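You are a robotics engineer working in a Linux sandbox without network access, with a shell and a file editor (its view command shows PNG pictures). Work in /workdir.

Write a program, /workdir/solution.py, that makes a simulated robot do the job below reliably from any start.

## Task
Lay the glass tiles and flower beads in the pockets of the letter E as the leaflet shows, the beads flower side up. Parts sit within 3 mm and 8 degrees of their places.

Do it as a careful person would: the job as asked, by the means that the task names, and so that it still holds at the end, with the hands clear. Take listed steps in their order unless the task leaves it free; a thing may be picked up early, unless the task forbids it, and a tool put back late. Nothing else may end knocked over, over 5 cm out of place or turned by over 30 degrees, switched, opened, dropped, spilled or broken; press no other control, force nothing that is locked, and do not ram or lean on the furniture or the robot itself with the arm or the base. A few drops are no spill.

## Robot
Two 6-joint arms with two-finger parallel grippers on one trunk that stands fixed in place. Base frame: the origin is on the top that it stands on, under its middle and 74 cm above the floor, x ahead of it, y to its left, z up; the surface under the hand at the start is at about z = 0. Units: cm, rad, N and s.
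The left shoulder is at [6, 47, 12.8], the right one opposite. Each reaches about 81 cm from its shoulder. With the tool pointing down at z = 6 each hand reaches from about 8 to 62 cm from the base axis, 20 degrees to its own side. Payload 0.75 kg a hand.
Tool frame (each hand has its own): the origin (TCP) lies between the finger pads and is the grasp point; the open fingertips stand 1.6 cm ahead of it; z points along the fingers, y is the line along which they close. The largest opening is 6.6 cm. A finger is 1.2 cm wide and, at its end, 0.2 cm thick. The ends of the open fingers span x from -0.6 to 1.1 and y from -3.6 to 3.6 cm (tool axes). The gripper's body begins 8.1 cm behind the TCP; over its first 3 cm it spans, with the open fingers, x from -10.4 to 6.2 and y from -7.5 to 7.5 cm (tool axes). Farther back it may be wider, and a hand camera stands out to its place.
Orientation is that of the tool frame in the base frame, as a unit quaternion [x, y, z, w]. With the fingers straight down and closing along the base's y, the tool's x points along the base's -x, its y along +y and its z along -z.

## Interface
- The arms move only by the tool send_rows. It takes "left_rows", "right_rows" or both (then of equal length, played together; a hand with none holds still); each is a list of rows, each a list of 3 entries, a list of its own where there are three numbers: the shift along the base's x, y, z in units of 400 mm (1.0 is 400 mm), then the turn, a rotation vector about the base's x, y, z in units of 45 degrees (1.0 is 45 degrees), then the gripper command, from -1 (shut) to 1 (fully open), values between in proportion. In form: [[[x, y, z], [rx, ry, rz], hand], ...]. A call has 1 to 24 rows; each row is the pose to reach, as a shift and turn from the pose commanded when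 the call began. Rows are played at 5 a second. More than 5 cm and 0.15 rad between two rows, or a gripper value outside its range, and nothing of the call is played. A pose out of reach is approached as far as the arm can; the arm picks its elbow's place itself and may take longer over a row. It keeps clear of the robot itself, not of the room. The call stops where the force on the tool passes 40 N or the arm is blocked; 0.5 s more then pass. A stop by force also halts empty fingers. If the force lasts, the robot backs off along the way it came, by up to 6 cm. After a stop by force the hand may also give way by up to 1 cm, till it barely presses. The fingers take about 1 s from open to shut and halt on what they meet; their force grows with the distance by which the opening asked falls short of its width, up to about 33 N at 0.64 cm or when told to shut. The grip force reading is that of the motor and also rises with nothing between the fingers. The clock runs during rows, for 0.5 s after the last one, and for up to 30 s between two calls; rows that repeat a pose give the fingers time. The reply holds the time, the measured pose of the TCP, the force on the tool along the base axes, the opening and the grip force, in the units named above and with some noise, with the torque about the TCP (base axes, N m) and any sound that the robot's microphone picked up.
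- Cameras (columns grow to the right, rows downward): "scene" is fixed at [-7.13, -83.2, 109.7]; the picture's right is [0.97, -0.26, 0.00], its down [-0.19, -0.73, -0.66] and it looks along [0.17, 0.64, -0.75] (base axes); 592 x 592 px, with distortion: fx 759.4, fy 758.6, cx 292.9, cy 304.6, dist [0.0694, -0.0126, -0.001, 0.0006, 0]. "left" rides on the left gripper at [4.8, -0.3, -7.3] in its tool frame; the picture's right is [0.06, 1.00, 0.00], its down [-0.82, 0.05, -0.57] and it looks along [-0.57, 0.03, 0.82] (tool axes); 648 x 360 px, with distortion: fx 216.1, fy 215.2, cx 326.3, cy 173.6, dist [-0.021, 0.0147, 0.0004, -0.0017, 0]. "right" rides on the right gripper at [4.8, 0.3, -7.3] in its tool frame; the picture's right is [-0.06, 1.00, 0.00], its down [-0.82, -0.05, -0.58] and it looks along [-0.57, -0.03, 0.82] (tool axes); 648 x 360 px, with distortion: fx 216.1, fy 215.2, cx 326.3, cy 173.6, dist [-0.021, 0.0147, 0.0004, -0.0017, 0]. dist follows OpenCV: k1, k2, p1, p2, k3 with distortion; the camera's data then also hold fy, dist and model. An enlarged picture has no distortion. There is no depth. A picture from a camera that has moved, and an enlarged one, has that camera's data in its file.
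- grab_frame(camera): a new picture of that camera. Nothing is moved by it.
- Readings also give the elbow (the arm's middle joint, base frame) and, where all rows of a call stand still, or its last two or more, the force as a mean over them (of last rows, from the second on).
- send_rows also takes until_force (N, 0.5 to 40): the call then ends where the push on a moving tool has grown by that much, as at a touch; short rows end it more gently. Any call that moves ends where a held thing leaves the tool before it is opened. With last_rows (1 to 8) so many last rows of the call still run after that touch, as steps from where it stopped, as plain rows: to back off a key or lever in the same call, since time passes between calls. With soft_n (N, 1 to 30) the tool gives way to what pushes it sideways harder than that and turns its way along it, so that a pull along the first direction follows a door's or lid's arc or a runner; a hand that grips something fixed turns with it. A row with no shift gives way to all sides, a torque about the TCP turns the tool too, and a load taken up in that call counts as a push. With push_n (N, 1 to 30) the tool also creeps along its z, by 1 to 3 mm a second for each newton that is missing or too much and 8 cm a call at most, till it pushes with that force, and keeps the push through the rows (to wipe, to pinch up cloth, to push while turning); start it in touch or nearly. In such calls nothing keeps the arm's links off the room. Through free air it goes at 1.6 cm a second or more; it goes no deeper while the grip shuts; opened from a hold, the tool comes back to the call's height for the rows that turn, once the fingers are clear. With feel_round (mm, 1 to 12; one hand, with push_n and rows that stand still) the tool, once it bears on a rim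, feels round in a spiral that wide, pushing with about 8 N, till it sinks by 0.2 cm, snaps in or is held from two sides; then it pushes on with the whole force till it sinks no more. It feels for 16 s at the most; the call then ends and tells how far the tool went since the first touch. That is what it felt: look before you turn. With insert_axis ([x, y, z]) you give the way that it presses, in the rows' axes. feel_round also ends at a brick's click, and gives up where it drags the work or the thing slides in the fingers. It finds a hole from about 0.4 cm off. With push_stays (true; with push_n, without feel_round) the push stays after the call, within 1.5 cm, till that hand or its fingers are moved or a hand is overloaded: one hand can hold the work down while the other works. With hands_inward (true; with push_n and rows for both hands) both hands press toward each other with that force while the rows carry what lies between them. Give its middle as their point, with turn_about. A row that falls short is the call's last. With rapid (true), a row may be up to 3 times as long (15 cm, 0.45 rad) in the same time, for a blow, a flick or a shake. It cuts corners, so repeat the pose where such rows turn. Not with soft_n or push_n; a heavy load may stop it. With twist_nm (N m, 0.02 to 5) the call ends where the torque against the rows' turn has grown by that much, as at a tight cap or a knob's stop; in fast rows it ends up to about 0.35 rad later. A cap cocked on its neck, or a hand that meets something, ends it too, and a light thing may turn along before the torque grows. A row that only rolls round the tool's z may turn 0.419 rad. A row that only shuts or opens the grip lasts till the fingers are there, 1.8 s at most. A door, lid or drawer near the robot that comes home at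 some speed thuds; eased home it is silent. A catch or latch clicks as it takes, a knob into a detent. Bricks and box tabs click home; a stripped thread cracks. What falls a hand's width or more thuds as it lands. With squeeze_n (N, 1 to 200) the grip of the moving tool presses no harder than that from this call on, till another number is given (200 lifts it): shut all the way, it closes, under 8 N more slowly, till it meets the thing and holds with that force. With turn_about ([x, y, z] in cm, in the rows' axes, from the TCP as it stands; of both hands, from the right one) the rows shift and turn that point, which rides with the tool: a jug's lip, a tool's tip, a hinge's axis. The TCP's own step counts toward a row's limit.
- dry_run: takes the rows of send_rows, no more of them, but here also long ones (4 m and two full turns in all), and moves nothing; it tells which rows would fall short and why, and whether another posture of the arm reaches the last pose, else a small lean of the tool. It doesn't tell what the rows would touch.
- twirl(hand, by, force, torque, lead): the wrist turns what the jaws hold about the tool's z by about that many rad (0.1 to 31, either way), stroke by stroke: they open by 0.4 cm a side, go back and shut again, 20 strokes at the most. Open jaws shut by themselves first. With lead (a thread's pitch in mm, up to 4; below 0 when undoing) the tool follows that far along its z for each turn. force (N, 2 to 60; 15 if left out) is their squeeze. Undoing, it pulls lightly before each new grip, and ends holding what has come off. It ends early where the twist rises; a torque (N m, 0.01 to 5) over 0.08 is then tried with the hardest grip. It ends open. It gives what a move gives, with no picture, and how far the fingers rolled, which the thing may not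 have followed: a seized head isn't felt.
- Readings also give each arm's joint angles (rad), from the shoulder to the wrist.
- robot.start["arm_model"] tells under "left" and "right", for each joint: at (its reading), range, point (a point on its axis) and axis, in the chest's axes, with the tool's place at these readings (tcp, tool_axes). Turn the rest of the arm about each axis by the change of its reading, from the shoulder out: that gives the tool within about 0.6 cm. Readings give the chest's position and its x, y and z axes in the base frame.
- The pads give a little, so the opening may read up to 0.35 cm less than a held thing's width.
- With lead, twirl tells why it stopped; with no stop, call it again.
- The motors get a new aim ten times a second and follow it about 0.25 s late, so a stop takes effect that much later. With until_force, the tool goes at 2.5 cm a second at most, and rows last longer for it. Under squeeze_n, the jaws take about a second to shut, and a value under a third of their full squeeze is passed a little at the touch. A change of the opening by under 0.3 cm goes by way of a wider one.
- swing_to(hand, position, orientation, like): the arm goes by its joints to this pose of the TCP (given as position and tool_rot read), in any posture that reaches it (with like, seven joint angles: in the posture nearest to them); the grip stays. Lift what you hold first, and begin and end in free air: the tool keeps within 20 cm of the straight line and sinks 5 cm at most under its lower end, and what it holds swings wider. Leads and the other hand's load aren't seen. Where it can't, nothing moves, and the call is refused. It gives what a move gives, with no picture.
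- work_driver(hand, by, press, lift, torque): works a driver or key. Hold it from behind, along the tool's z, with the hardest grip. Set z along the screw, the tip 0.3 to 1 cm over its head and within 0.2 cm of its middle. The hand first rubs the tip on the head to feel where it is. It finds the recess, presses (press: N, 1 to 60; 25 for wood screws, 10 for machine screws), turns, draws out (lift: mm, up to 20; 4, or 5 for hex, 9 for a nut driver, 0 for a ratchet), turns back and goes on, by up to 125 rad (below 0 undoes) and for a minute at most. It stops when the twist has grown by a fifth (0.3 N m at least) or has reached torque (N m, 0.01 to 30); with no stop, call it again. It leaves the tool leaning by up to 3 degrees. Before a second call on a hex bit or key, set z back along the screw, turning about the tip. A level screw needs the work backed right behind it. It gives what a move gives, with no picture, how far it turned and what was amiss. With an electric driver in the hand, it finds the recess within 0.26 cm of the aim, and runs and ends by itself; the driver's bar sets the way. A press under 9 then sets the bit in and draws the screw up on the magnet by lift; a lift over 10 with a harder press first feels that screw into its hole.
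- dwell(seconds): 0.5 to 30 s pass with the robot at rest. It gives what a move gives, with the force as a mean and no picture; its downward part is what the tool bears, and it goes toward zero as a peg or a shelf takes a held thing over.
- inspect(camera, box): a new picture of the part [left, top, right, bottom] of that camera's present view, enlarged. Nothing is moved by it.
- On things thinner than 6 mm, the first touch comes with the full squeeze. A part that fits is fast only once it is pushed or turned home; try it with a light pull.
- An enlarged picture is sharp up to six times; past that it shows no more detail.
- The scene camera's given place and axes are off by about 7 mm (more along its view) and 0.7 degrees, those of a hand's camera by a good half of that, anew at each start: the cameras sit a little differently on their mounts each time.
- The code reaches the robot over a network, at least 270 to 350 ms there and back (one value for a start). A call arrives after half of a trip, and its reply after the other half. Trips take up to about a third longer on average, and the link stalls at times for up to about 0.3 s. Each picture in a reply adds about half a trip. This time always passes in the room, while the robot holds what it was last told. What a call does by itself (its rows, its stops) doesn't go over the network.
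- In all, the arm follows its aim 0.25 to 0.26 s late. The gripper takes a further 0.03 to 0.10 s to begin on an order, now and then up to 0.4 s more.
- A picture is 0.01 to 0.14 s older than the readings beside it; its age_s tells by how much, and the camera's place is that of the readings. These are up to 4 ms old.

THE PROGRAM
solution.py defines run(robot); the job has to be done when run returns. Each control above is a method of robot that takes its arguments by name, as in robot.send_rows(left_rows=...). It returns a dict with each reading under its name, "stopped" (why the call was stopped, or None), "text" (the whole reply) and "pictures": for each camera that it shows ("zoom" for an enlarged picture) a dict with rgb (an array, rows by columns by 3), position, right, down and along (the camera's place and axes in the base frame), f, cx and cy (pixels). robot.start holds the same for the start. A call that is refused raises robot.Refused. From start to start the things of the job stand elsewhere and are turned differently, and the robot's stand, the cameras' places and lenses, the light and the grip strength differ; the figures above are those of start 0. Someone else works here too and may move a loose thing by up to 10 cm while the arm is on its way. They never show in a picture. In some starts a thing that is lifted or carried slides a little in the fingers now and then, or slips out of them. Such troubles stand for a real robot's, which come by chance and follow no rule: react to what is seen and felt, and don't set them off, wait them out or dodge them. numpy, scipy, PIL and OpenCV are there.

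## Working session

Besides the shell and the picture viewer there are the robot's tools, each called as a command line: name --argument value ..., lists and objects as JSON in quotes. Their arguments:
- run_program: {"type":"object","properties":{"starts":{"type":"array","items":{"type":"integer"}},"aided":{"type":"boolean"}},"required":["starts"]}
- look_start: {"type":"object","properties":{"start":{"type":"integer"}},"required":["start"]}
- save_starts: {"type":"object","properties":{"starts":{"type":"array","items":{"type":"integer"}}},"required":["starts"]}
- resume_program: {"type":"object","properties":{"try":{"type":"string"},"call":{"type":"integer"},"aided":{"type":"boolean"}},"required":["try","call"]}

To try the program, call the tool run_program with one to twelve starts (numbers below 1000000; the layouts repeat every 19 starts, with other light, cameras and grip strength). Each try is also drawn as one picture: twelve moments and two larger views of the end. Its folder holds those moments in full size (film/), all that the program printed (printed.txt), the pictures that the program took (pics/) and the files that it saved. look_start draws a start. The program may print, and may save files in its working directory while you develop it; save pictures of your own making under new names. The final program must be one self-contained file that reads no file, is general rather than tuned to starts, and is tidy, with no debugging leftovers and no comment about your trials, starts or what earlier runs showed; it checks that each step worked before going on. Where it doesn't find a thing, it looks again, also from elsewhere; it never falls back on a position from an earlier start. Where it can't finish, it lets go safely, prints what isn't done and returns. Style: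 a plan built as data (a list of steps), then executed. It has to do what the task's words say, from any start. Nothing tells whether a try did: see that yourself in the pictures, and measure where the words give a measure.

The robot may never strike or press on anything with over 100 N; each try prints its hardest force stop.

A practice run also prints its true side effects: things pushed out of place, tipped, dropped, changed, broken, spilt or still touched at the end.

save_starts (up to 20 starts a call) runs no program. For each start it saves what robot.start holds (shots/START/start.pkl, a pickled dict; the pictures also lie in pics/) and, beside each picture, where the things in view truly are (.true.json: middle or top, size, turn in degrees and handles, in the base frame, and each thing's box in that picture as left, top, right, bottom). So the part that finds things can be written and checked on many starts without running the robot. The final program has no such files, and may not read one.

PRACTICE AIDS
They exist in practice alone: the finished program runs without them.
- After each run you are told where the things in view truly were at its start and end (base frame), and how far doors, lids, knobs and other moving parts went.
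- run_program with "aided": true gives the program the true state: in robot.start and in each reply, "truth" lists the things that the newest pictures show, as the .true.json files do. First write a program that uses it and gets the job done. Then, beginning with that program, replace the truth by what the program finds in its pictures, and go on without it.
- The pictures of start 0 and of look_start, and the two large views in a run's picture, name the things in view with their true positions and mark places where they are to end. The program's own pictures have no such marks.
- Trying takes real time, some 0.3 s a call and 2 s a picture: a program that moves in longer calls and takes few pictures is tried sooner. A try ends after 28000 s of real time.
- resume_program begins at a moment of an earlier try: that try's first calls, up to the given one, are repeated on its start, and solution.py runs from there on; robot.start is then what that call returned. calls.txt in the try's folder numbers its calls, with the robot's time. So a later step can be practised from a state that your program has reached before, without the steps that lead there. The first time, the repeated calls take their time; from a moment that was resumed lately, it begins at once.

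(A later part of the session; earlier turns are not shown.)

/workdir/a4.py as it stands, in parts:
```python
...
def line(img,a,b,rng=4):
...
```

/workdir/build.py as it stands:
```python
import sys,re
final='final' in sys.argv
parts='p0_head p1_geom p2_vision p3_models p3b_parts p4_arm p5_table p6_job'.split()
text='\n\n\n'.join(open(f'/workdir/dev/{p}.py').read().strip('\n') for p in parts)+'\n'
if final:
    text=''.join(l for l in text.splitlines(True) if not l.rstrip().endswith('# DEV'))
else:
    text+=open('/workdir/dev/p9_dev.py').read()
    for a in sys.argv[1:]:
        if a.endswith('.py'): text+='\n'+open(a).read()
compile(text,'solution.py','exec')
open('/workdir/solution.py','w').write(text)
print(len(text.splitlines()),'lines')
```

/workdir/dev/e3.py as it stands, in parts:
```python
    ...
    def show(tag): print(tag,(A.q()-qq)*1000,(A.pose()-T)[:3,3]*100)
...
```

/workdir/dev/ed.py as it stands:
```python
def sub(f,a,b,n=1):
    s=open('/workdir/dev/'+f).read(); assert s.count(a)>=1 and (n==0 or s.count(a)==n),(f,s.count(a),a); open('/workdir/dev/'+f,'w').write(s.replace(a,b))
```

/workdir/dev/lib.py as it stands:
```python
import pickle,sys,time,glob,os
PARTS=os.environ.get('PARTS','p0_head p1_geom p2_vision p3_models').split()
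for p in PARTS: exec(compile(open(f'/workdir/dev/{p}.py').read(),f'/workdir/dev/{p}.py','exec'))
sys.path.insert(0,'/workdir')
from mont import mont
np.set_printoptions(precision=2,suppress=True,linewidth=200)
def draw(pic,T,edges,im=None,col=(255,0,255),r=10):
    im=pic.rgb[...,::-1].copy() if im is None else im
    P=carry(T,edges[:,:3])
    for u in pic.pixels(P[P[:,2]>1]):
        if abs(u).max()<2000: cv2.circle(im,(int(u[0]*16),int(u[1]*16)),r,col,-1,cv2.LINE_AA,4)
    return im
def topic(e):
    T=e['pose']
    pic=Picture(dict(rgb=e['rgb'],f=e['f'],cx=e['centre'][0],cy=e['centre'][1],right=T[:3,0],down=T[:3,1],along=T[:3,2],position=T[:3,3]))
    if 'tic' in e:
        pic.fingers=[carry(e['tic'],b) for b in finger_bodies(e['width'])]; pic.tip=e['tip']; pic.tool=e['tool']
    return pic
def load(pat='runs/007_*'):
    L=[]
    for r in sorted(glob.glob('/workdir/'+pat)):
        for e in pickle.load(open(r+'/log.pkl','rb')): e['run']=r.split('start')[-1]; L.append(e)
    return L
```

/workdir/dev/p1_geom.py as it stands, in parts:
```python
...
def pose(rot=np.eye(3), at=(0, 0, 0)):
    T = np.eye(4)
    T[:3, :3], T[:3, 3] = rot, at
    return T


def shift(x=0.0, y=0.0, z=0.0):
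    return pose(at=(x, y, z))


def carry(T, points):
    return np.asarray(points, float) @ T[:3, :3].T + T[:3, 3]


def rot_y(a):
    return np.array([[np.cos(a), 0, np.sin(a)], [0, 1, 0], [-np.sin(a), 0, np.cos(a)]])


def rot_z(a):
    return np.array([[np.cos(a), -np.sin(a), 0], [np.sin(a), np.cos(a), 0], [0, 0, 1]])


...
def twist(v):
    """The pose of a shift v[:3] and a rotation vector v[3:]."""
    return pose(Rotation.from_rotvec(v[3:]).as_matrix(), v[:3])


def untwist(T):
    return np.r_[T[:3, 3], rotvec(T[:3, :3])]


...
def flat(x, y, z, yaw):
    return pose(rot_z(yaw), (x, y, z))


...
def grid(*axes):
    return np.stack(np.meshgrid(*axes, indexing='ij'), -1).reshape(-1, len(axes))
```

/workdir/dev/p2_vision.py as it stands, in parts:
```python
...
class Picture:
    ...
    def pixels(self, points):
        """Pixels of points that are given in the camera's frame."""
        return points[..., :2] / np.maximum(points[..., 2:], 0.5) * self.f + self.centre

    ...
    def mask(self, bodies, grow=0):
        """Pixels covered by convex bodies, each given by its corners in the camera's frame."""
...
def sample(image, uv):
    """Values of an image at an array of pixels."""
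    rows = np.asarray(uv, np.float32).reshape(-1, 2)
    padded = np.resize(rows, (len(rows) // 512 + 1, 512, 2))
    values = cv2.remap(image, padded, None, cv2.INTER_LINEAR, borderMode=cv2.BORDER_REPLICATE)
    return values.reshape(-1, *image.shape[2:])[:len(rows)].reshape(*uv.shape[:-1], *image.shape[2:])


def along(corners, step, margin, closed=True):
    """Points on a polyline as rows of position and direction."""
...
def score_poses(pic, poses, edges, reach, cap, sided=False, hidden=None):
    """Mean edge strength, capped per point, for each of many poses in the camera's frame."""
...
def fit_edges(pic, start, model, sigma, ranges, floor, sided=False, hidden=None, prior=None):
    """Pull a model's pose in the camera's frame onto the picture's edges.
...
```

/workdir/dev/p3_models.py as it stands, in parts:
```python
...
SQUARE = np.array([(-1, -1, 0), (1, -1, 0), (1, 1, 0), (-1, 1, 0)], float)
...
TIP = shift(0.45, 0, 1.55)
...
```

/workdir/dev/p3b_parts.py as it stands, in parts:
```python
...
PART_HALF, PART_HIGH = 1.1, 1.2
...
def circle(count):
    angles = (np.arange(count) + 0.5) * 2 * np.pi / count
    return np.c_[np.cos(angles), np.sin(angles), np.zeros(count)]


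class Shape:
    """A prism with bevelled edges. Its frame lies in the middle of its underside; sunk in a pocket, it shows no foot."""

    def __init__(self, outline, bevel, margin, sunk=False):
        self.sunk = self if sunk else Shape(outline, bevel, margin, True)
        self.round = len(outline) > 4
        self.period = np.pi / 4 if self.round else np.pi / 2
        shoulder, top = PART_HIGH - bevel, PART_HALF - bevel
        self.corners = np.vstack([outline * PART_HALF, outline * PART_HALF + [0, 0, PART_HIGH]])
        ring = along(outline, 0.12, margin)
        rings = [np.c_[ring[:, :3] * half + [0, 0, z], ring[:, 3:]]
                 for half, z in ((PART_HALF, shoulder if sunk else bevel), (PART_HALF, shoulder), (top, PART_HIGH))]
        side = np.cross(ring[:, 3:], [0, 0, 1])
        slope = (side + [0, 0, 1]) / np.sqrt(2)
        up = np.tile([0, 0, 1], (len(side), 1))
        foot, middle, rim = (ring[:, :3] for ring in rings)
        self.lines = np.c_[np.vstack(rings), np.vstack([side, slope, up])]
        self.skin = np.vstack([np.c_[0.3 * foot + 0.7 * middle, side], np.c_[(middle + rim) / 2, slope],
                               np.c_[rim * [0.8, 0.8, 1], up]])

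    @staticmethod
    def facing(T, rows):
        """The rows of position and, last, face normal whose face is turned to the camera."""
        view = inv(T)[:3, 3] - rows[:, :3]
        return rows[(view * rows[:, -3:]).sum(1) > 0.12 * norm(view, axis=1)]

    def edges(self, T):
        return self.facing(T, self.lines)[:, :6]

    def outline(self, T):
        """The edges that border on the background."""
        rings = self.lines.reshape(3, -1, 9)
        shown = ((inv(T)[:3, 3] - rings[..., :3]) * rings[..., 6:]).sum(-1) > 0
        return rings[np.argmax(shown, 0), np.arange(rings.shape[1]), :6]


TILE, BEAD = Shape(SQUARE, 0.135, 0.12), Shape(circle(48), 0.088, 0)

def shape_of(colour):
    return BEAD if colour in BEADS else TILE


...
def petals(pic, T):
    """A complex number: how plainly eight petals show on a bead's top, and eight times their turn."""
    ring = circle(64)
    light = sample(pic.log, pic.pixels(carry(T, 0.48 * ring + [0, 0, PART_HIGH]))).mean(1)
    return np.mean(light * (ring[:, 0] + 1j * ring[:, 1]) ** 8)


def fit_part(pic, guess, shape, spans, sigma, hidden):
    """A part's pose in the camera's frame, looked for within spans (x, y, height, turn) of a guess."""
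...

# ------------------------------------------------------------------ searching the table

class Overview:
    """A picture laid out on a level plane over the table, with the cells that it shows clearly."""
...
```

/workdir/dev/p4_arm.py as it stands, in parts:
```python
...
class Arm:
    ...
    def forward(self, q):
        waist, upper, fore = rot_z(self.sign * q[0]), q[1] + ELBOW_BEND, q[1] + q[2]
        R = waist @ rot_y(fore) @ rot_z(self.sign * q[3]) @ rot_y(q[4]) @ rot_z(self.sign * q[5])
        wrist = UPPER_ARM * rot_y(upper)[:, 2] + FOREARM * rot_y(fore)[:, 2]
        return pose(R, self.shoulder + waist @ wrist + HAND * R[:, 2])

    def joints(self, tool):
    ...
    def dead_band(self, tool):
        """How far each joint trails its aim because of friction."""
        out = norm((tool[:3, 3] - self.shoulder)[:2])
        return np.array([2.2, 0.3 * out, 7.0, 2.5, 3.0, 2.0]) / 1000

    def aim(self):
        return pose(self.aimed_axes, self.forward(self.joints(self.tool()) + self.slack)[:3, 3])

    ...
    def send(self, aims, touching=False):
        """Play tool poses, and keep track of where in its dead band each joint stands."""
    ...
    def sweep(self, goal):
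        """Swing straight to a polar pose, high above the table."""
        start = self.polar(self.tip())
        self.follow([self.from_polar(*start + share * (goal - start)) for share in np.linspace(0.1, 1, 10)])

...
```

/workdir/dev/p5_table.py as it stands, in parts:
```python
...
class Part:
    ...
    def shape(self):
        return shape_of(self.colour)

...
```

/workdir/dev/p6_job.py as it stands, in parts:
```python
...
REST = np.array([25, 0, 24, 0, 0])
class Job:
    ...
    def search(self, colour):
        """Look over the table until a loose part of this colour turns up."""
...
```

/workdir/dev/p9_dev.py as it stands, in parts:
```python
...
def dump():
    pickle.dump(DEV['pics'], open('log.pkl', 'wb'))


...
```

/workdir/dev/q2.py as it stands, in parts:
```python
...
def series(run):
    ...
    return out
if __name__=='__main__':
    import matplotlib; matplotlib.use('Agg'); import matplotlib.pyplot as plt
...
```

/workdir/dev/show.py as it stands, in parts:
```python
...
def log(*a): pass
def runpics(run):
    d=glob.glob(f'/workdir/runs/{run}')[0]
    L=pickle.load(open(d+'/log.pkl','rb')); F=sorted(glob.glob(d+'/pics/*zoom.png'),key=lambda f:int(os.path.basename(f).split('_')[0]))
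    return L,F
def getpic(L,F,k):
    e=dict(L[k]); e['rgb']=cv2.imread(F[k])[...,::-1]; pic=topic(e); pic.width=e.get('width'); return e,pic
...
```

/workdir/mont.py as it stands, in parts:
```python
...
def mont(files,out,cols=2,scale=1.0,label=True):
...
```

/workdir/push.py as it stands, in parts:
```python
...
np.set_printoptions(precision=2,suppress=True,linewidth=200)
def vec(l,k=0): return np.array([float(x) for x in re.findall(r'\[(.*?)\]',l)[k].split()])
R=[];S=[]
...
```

View /workdir/pics/v.png

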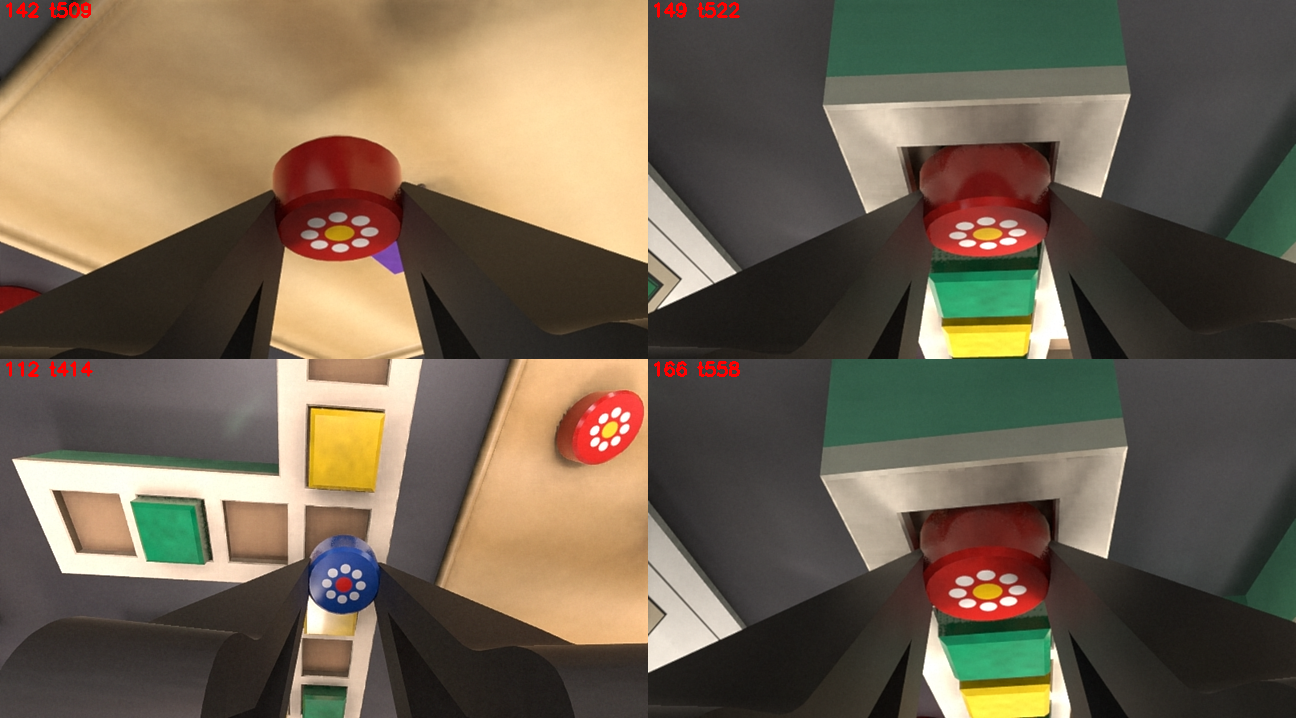

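```bash
cd /workdir && python3 - <<'EOF'
s=open('dev/q2.py').read().split("if __name__")[0]
s+='''
def plot(y,col,w=760,h=170,x=None,name=''):
    im=np.full((h,w,3),255,np.uint8); x=np.arange(len(y)) if x is None else x
    lo,hi=np.percentile(y,[0,100]); lo-=1; hi+=1
    Y=lambda v:int(h-5-(v-lo)/(hi-lo)*(h-10)); st=5 if hi-lo>16 else 2
    for v in np.arange(np.ceil(lo/st)*st,hi,st): cv2.line(im,(30,Y(v)),(w,Y(v)),(220,220,220)); cv2.putText(im,'%d'%v,(0,Y(v)+4),0,0.35,(0,0,0))
    for a,b,c in zip(x,y,col): cv2.circle(im,(int(35+(a-x.min())/np.ptp(x)*(w-45)),Y(b)),3,c,-1)
    cv2.putText(im,name,(40,12),0,0.45,(0,120,0)); cv2.rectangle(im,(0,0),(w-1,h-1),(0,0,0))
    return im
if __name__=='__main__':
    D=series(sys.argv[1]); cols=[]
    print(D['left'][1][10]['qr'],D['left'][1][10]['q'].round(4).tolist(),D['left'][1][10]['T'][:3,3].tolist())
    for j,side in enumerate(D):
        S=D[side][1]; qc=np.array([s['qc'] for s in S]); q=np.array([s['q'] for s in S]); 
        d=np.diff(q,axis=0,prepend=q[:1])*1000
        cols.append(np.vstack([plot((qc-q)[:,k]*1000,[(0,0,255) if v>0.7 else (255,0,0) if v<-0.7 else (150,150,150) for v in d[:,k]],name=f'{side} j{k}') for k in range(6)]))
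    cv2.imwrite('pics/v.png',np.hstack(cols))
'''
open('dev/q2.py','w').write(s)
EOF
python3 dev/q2.py 012_start4
```

```text
[1.   0.46 0.   1.43 0.01 1.27 0.7 ] [1.0001, 0.4619, 1.4264, 0.0039, 1.2672, 0.6978] [31.29, 7.47, 7.68]
```

View /workdir/pics/v.png

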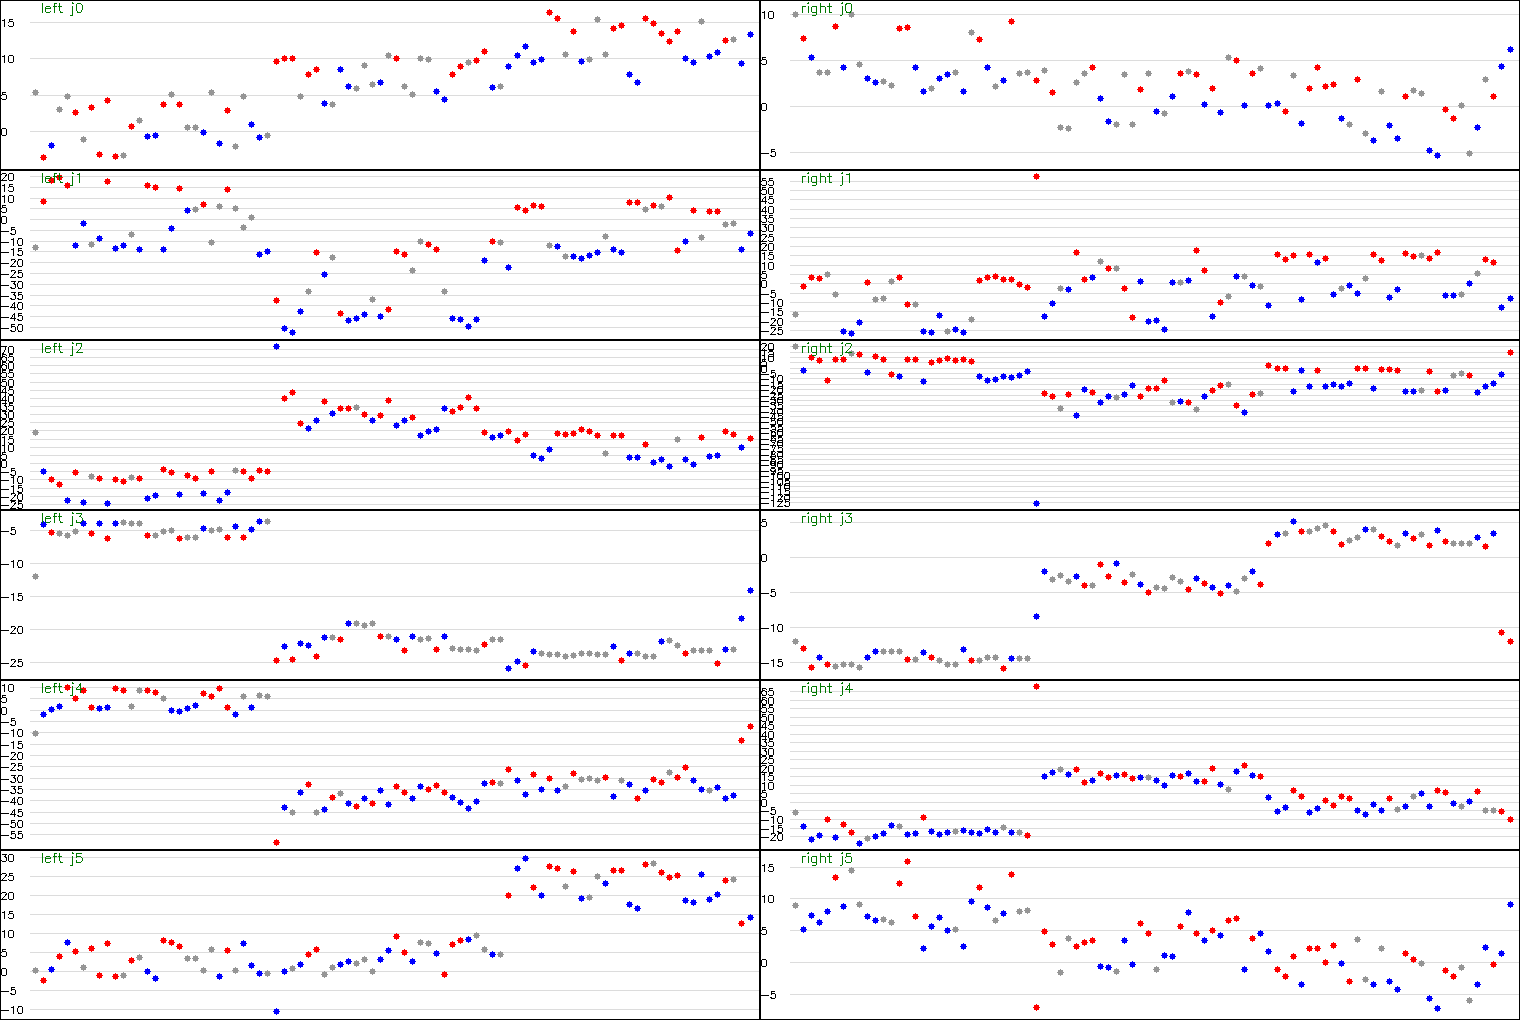

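```bash
cd /workdir && cat > dev/probe_fr.py <<'EOF'
def real_run(robot):
    job = Job(robot); rng = np.random.default_rng(1); data = []
    real = robot.send_rows
    class R:
        start, Refused, dry_run = robot.start, robot.Refused, robot.dry_run
        @staticmethod
        def send_rows(**k):
            r = real(**k); side = list(k)[0].split('_')[0]
            data.append((side, k[side + '_rows'], {n: r[side + '_' + n] for n in ('position', 'tool_rot', 'joint angles', 'ft_force')}, tag[0]))
            return r
    tag = ['move']
    for arm in job.arms:
        arm.robot = R
        arm.sweep(REST)
    for arm, (out, bearing, turn, lean) in zip(job.arms, ((47, 1.0, 0.7, 0), (55, 1.1, -0.9, 0.2))):
        tag[0] = 'move'
        arm.sweep([out, bearing * arm.sign, 14, turn, lean]); arm.sweep([out, bearing * arm.sign, 7, turn, lean])
        home = arm.joints(arm.aim()); band = arm.dead_band(arm.aim()); cur = home.copy()
        def play(qs):
            base, b2 = arm.aim(), arm.forward(cur)
            aims = []
            for q in qs:
                T = arm.forward(q)
                aims.append(pose(T[:3, :3] @ b2[:3, :3].T @ base[:3, :3], base[:3, 3] + T[:3, 3] - b2[:3, 3]))
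            arm.send(aims); cur[:] = qs[-1]
        for style in ('ramp3', 'ramp8', 'ramp20', 'degauss1', 'degauss2'):
            tag[0] = style
            for k in range(18):
                goal = home + rng.choice([-1, 1], 6) * band + rng.normal(size=6) * 0.005
                if style.startswith('ramp'):
                    n = int(style[4:]); play([cur + (goal - cur) * s for s in np.arange(1, n + 1) / n] + [goal])
                else:
                    hold = int(style[-1]); n = 22 // hold
                    play([goal + (-1) ** i * (band * 1.5 + 0.002) * (1 - i / n) for i in range(n) for _ in range(hold)] + [goal])
        tag[0] = 'move'
        arm.sweep([30, 1.0 * arm.sign, 22, 0, 0]); arm.sweep(REST)
    pickle.dump((dict((k, v) for k, v in robot.start.items() if k != 'pictures'), data), open('fr.pkl', 'wb'))
EOF
python3 build.py dev/probe_fr.py
```

```text
1463 lines
```

run_program --starts '[4]'

```text
start 4: the program ran to its end; ended at 764 s after 190 calls; force stops 0; side effects: none; picture: runs/013_start4/film.png
truly, at the start (base frame, cm): pocketed ee letter middle [30.7, -1.6, 1.3], turned -93.0 degrees; glass tile middle [15.7, 8.4, 0.6], turned 178.0 degrees; glass tile middle [23.8, 37.2, 0.6], turned 87.0 degrees; glass tile middle [39.7, 16.0, 0.6], turned 177.0 degrees; flower bead middle [23.8, 15.0, 1.0], turned 142.0 degrees; glass tile middle [33.1, 36.2, 0.6], turned -65.0 degrees; glass tile middle [19.3, 26.9, 1.0], turned 122.0 degrees; flower bead middle [38.3, 23.9, 0.6], turned 169.0 degrees; glass tile middle [32.5, 16.7, 1.0], turned -47.0 degrees; glass tile middle [30.5, -15.7, 1.0], turned -20.0 degrees; flower bead middle [15.3, -36.9, 0.6], turned -178.0 degrees; glass tile middle [32.7,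 -37.1, 0.6], turned 66.0 degrees; glass tile middle [11.1, -30.2, 0.6], turned 146.0 degrees; glass tile middle [15.2, 0.4, 0.6], turned -57.0 degrees; glass tile middle [42.1, -30.6, 0.6], turned -96.0 degrees; glass tile middle [4.9, -13.3, 0.6], turned 143.0 degrees
truly, at the end (base frame, cm): pocketed ee letter middle [30.7, -1.6, 1.3], turned -93.0 degrees; glass tile middle [15.7, 8.4, 0.6], turned 178.0 degrees; glass tile middle [23.8, 37.2, 0.6], turned 87.0 degrees; glass tile middle [39.7, 16.0, 0.6], turned 177.0 degrees; flower bead middle [23.8, 15.0, 1.0], turned 142.0 degrees; glass tile middle [33.1, 36.2, 0.6], turned -65.0 degrees; glass tile middle [19.3, 26.9, 1.0], turned 122.0 degrees; flower bead middle [38.3, 23.9, 0.6], turned 169.0 degrees; glass tile middle [32.5, 16.7, 1.0], turned -47.0 degrees; glass tile middle [30.5, -15.7, 1.0], turned -20.0 degrees; flower bead middle [15.3, -36.9, 0.6], turned -178.0 degrees; glass tile middle [32.7, -37.1, 0.6], turned 66.0 degrees; glass tile middle [11.1, -30.2, 0.6], turned 146.0 degrees; glass tile middle [15.2, 0.4, 0.6], turned -57.0 degrees; glass tile middle [42.1, -30.6, 0.6], turned -96.0 degrees; glass tile middle [4.9, -13.3, 0.6], turned 143.0 degrees
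```

```bash
cd /workdir && python3 dev/q2.py 013_start4
```

```text
[0.98 0.45 0.   1.41 0.   1.28 0.69] [0.9835, 0.4536, 1.4069, 0.0001, 1.2839, 0.6864] [32.15, 7.71, 8.63]
```

View /workdir/pics/v.png

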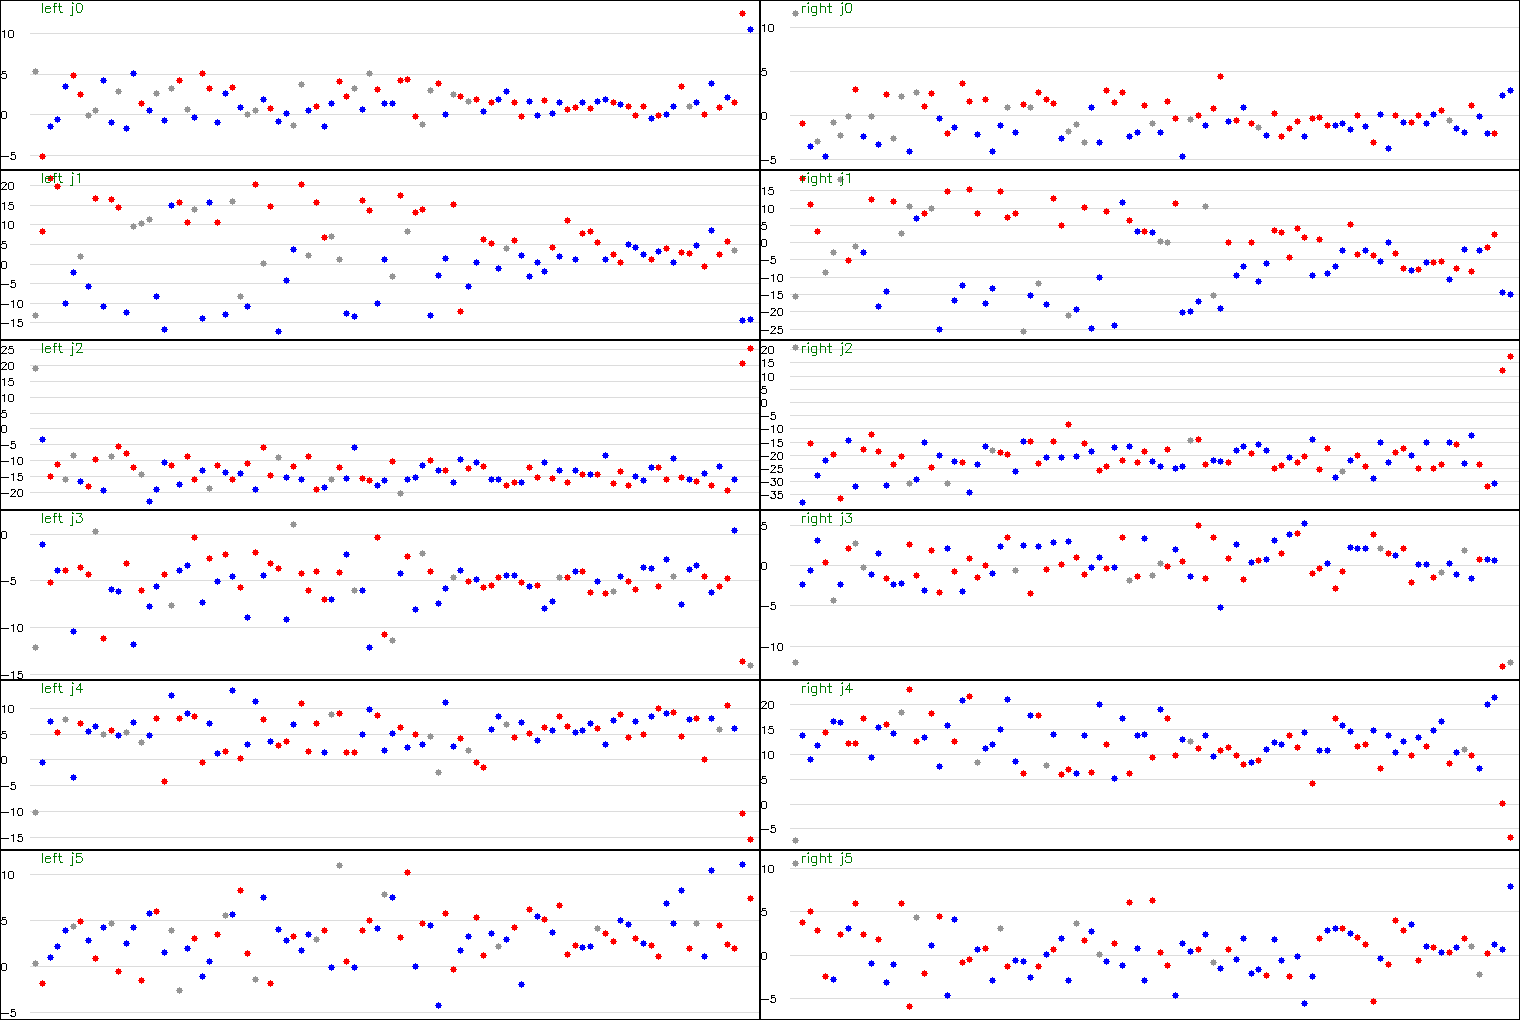

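```bash
cd /workdir && cat > dev/q3.py <<'EOF'
exec(open('/workdir/dev/q2.py').read().split("if __name__")[0])
for run in sys.argv[1:]:
  D=series(run)
  for side,(a,S) in D.items():
    for tag in dict.fromkeys(s['tag'] for s in S):
        if tag=='move': continue
        A=[s for s in S if s['tag']==tag]
        b=A[0]['q'][0]*a.sign
        e=np.array([rot_z(-b)@((s['C']@TIP)[:3,3]-(s['T']@TIP)[:3,3]) for s in A])*10
        j=np.array([a.joints(s['C'])-np.delete(s['qr'],2) for s in A])*1000
        print(run,side,tag,'tip std (radial,tang,z) mm',e.std(0),'joint std',j.std(0))
EOF
python3 dev/q3.py 013_start4
```

```text
013_start4 left ramp3 tip std (radial,tang,z) mm [1.89 0.78 5.99] joint std [ 2.06 11.83  4.68  2.95  3.44  2.16]
013_start4 left ramp8 tip std (radial,tang,z) mm [1.31 0.98 5.23] joint std [ 1.98 12.39  4.1   3.    3.95  2.18]
013_start4 left ramp20 tip std (radial,tang,z) mm [1.02 1.06 4.67] joint std [ 1.68 10.55  2.8   2.97  3.4   3.74]
013_start4 left degauss1 tip std (radial,tang,z) mm [0.59 0.46 1.8 ] joint std [1.15 4.36 2.13 0.85 2.4  2.19]
013_start4 left degauss2 tip std (radial,tang,z) mm [0.93 0.54 0.72] joint std [1.19 2.46 3.28 1.59 2.38 2.22]
013_start4 right ramp3 tip std (radial,tang,z) mm [1.62 1.34 6.24] joint std [ 2.31 11.82  6.48  2.33  4.    3.39]
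013_start4 right ramp8 tip std (radial,tang,z) mm [1.48 1.28 7.33] joint std [ 2.19 14.12  5.24  2.3   4.44  2.26]
013_start4 right ramp20 tip std (radial,tang,z) mm [1.07 1.31 6.9 ] joint std [ 2.15 13.06  3.66  2.33  4.05  2.59]
013_start4 right degauss1 tip std (radial,tang,z) mm [0.55 0.54 2.39] joint std [0.93 5.12 3.68 1.45 2.73 1.97]
013_start4 right degauss2 tip std (radial,tang,z) mm [0.85 0.61 1.37] joint std [1.35 3.12 5.4  1.31 3.99 2.16]
```

```bash
cd /workdir && cat > dev/b1.py <<'EOF'
exec(open('/workdir/dev/show.py').read().split("if __name__")[0])
import re
ims=[];acc=[]
for run in ('011_start3','011_start4','011_start7'):
    L,F=runpics(run); txt=open(f'/workdir/runs/{run}/log.txt').read().splitlines()
    for i,l in enumerate(txt):
        if 'grip miss' in l and re.search('part (red|blue)',txt[i-1]):
            k=int(l.split()[1][1:]); e,pic=getpic(L,F,k)
            c,P,m=min(e['loose'],key=lambda p:norm(p[1][:2,3]-e['tip'][:2,3]))
            hid=pic.mask(pic.fingers,2)
            f=fit_part(pic,inv(pic.pose)@P,BEAD,(0.3,0.3,0.15,0.12),(0.5,0.5,0.3,0.015,0.015,0.1),hid)
            T=f.pose@flat(0,0,0,np.angle(petals(pic,f.pose))/8)
            g=np.linspace(-1.2,1.2,241); im=sample(pic.rgb,pic.pixels(carry(T,grid(g,g,[1.2]))).reshape(241,241,2))
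            ims.append(im[...,::-1].copy()); acc.append(im[...,1].astype(float)/np.percentile(im[...,1],97))
a=np.mean(acc,0); ims.append(cv2.cvtColor(np.uint8(np.clip(a,0,1)*255),cv2.COLOR_GRAY2BGR))
mont(ims,'pics/v.png',7,0.8)
for line in (a[120:,120],a[120::-1,120],a[120,120:],a[120,120::-1]):
    d=np.gradient(cv2.GaussianBlur(line[:,None],(0,0),1)[:,0]); print([ (i/100) for i in range(3,100) if abs(d[i])>0.02 and abs(d[i])>=abs(d[i-1]) and abs(d[i])>=abs(d[i+1])])
EOF
python3 dev/b1.py
```

```text
[0.25, 0.35, 0.64]
[0.24, 0.35, 0.63]
[0.24, 0.35, 0.64]
[0.25, 0.35, 0.64]
```

View /workdir/pics/v.png

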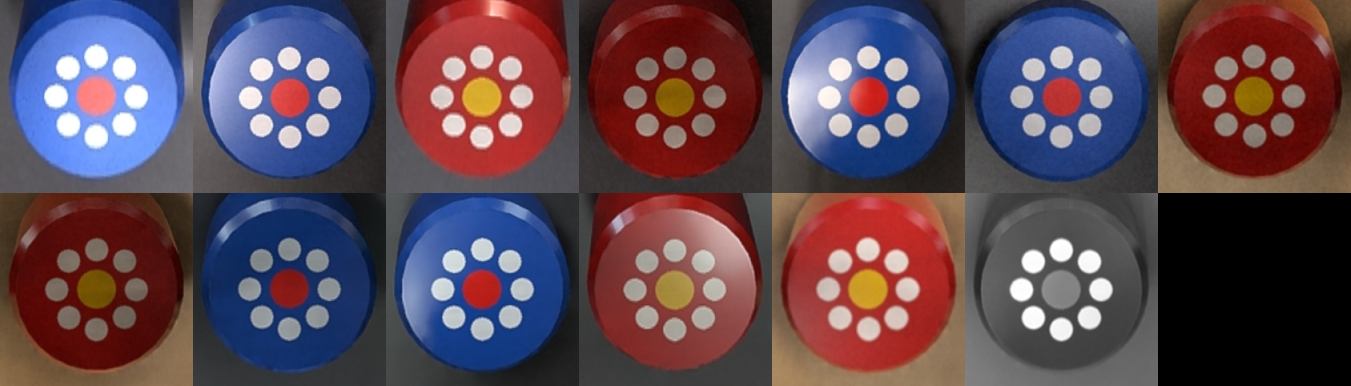

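```bash
cd /workdir && python3 - <<'EOF'
exec(open('dev/ed.py').read())
sub('p3b_parts.py','''    """A prism with bevelled edges. Its frame lies in the middle of its underside; sunk in a pocket, it shows no foot."""

    def __init__(self, outline, bevel, margin, sunk=False):
        self.sunk = self if sunk else Shape(outline, bevel, margin, True)
        self.round = len(outline) > 4
        self.period = np.pi / 4 if self.round else np.pi / 2
        shoulder, top = PART_HIGH - bevel, PART_HALF - bevel
        self.corners = np.vstack([outline * PART_HALF, outline * PART_HALF + [0, 0, PART_HIGH]])
        ring = along(outline, 0.12, margin)
        rings = [np.c_[ring[:, :3] * half + [0, 0, z], ring[:, 3:]]
                 for half, z in ((PART_HALF, shoulder if sunk else bevel), (PART_HALF, shoulder), (top, PART_HIGH))]
        side = np.cross(ring[:, 3:], [0, 0, 1])
        slope = (side + [0, 0, 1]) / np.sqrt(2)
        up = np.tile([0, 0, 1], (len(side), 1))
        foot, middle, rim = (ring[:, :3] for ring in rings)
        self.lines = np.c_[np.vstack(rings), np.vstack([side, slope, up])]
''','''    """A prism with bevelled edges. Its frame lies in the middle of its underside; sunk in a pocket, it shows no foot."""

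    def __init__(self, outline, bevel, margin, drawing=np.zeros((0, 6)), sunk=False):
        self.sunk = self if sunk else Shape(outline, bevel, margin, drawing, True)
        self.round = len(outline) > 4
        self.period = np.pi / 4 if self.round else np.pi / 2
        shoulder, top = PART_HIGH - bevel, PART_HALF - bevel
        self.corners = np.vstack([outline * PART_HALF, outline * PART_HALF + [0, 0, PART_HIGH]])
        ring = along(outline, 0.12, margin)
        rings = [np.c_[ring[:, :3] * half + [0, 0, z], ring[:, 3:]]
                 for half, z in ((PART_HALF, shoulder if sunk else bevel), (PART_HALF, shoulder), (top, PART_HIGH))]
        side = np.cross(ring[:, 3:], [0, 0, 1])
        slope = (side + [0, 0, 1]) / np.sqrt(2)
        up = np.tile([0, 0, 1], (len(side), 1))
        foot, middle, rim = (ring[:, :3] for ring in rings)
        self.lines = np.c_[np.vstack(rings), np.vstack([side, slope, up])]
        self.drawing = np.c_[drawing + [0, 0, PART_HIGH, 0, 0, 0], up[:1].repeat(len(drawing), 0)]
''')
sub('p3b_parts.py','''    def outline(self, T):''','''    def details(self, T):
        """The edges together with those of the drawing on top."""
        return self.facing(T, np.vstack([self.lines, self.drawing]))[:, :6]

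    def outline(self, T):''')
sub('p3b_parts.py','''TILE, BEAD = Shape(SQUARE, 0.135, 0.12), Shape(circle(48), 0.088, 0)''','''PETAL_RING = 0.495
FLOWER = np.vstack([along(0.153 * circle(8) + PETAL_RING * rot_z(k * np.pi / 4)[:, 0], 1, 0) for k in range(8)]
                   + [along(0.25 * circle(12), 1, 0)])
TILE, BEAD = Shape(SQUARE, 0.135, 0.12), Shape(circle(48), 0.088, 0, FLOWER)''')
sub('p3b_parts.py','0.48 * ring','PETAL_RING * ring')
sub('p3b_parts.py','''

# ------------------------------------------------------------------ searching the table''','''

def fit_held(pic, seen, shape, hidden):
    """The pose of a part that may have slid or swung between the fingers since it was last seen."""
    fine, starts = max(1.0, 0.03 * pic.f / norm(seen[:3, 3])), []
    slides = np.array([shift(x, 0, z) for x, z in grid(*2 * [np.arange(-0.72, 0.73, 0.08)])])
    for swing in np.radians(np.arange(-42, 43, 6)):
        swung = seen @ shift(z=0.9) @ pose(rot_y(swing)) @ shift(z=-0.9)
        scores = score_poses(pic, swung @ slides, shape.details(swung)[::2], 1.6 * fine, 0.2, hidden=hidden)
        starts.append((scores.max(), swung @ slides[np.argmax(scores)]))
    starts = [seen] + [start for _, start in sorted(starts, key=lambda pair: -pair[0])[:5]]
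    fits = [fit_edges(pic, start, shape.details, (0.3, 0.1, 0.3, 0.01, 0.1, 0.05), (3 * fine, 2 * fine, 2, 2), 0.02, hidden=hidden)
            for start in starts]
    return max(fits, key=lambda fit: fit.score)


# ------------------------------------------------------------------ searching the table''')
EOF
cat > dev/b2.py <<'EOF'
exec(open('/workdir/dev/show.py').read().split("if __name__")[0])
import re
def vec(l,k=0): return np.array([float(x) for x in re.findall(r'\[(.*?)\]',l)[k].split()])
def deg(T): return untwist(T)*[10,10,10,57.3,57.3,57.3]
ims=[];N=[]
for run in sorted(glob.glob('runs/011*')):
    run=run[5:]; L,F=runpics(run); txt=open(f'/workdir/runs/{run}/log.txt').read().splitlines(); first=None
    for i,l in enumerate(txt):
        if ' pick ' in l: col=l.split()[4]; first=None
        if ' held ' in l:
            k=int(l.split()[1][1:]); e,pic=getpic(L,F,k)
            old=twist(vec(txt[i+1])/[10,10,10,57.3,57.3,57.3]); isfirst=first is None
            if isfirst: first=old
            seen=e['tic']@pose(rot_y(np.pi))@first; sh=shape_of(col); hid=pic.mask(pic.fingers,1)
            t=time.time(); f=fit_held(pic,seen,sh,hid); t=time.time()-t
            keep=fit_edges(pic,seen,sh.details,(0.05,0.05,0.05,0.01,0.02,0.03),(3,2,2),0.02,hidden=hid)
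            d=deg(inv(seen)@f.pose)
            if isfirst: N.append((sh.round,f.share,f.score,keep.score,*d))
            if not isfirst or abs(d[4])>3 or abs(d[:3]).max()>1:
                print(run[4:],k,col,'first'*isfirst,'%.2f %.2f keep %.2f'%(f.share,f.score,keep.score),d[[0,2,4,5]],'old',deg(inv(first)@old)[[0,2,4]])
                if not isfirst and sh.round:
                    im=draw(pic,f.pose,sh.details(f.pose),r=8)[100:300,220:450].copy(); cv2.putText(im,f'{run[4:]} {k}',(3,14),0,0.5,(0,255,255)); ims.append(im)
N=np.array(N)
for r in (0,1): print(r,'min',N[N[:,0]==r][:,1:4].min(0),'mean',N[N[:,0]==r].mean(0)[1:],'std',N[N[:,0]==r].std(0)[4:])
print(t); mont(ims,'pics/v.png',5,1.3)
EOF
python3 dev/b2.py
```

```text
start0 13 green  0.91 0.82 keep 0.22 [ 0.15 -2.38 -0.53 -0.08] old [ 0.13 -2.35 -0.48]
start0 23 green  0.96 0.89 keep 0.11 [-0.01 -4.17 -2.16  0.32] old [-0.04 -4.13 -2.11]
start0 60 green  0.98 0.90 keep 0.28 [-0.04 -2.56  0.2   0.06] old [-1.77  0.63 -1.63]
start0 63 green  0.97 0.88 keep 0.27 [-0.15 -2.46  0.31  0.14] old [-0.16 -2.45  0.33]
start0 100 yellow  0.99 0.89 keep 0.55 [ 0.31 -1.64 -1.55 -0.09] old [ 0.16 -1.36 -1.28]
start1 39 green first 0.86 0.79 keep 0.78 [-1.6   1.25 11.07 -0.05] old [ 0.  0. -0.]
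start1 152 red  0.83 0.77 keep 0.26 [-1.12  0.51 11.81  0.53] old [-5.15  4.31 -1.26]
start1 154 red  0.90 0.79 keep 0.26 [-1.1   0.49 11.81  0.57] old [-10.82   9.92  -2.36]
start1 156 red  0.85 0.78 keep 0.25 [-1.17  0.6  11.68  0.55] old [-14.39  13.38  -2.34]
start1 158 red  0.85 0.78 keep 0.26 [-1.21  0.59 11.83  0.63] old [-14.29  13.31  -2.5 ]
start1 160 red  0.89 0.79 keep 0.26 [-1.12  0.49 11.79  0.55] old [-14.25  13.27  -2.6 ]
start1 163 red  0.61 0.50 keep 0.33 [-0.21 -0.49  4.2   2.08] old [-7.61  6.78 -3.99]
start12 69 yellow  0.89 0.77 keep 0.77 [-0.28  0.25  0.26 -0.26] old [-0.15  0.11  0.11]
start12 85 yellow first 1.00 0.97 keep 0.85 [  1.68 -11.36  35.24   0.04] old [-0.  0.  0.]
start12 93 yellow  0.80 0.71 keep 0.70 [ 0.41  0.   -1.27  0.22] old [-0.4  -0.01  0.79]
start12 149 red  0.83 0.79 keep 0.37 [-1.44  0.39  6.43 -0.04] old [-5.11  4.77 -0.15]
start12 166 red  0.85 0.77 keep 0.75 [-0.67  0.48 -0.72  0.11] old [ 5.38 -2.64  0.96]
start12 168 red  0.90 0.75 keep 0.74 [ 0.2  -0.1  -0.43  0.02] old [ 0.61 -0.38 -0.88]
start12 171 red  0.92 0.84 keep 0.33 [-2.1   0.73  9.47 -0.11] old [-6.9   6.53  0.4 ]
start12 180 red  0.89 0.84 keep 0.82 [-1.03  0.6   1.66  0.1 ] old [-0.82  0.45  1.6 ]
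start3 47 green  0.85 0.71 keep 0.71 [-0.03 -0.02 -0.05 -0.  ] old [ 0.05 -0.09 -0.13]
start3 149 red  0.91 0.86 keep 0.40 [-1.13  0.45  6.45 -0.21] old [-0.53 -0.21  1.3 ]
start4 55 green  0.89 0.83 keep 0.83 [-0.06 -0.01  0.13  0.09] old [-0.06  0.    0.14]
start4 86 yellow  1.00 0.92 keep 0.46 [-0.16 -1.13  0.59  0.51] old [-0.25 -0.93  0.61]
start4 111 blue  0.89 0.77 keep 0.23 [-0.03 -2.46  0.64 -0.21] old [ 0.02 -2.6   0.41]
start7 79 yellow first 0.94 0.89 keep 0.89 [  1.49 -11.56  37.07   0.37] old [-0.  0.  0.]
start7 160 white first 1.00 0.97 keep 0.83 [  1.35 -11.46  37.2    0.15] old [0. 0. 0.]
0 min [0.69 0.67 0.67] mean [ 0.93  0.85  0.84  0.03  0.   -0.45  0.01  1.73  0.  ] std [0.38 0.01 2.35 0.07 7.53 0.06]
1 min [0.83 0.75 0.75] mean [ 0.88  0.81  0.81 -0.08 -0.    0.1  -0.    0.14  0.  ] std [0.18 0.03 0.26 0.17 0.41 0.2 ]
0.08129215240478516
```

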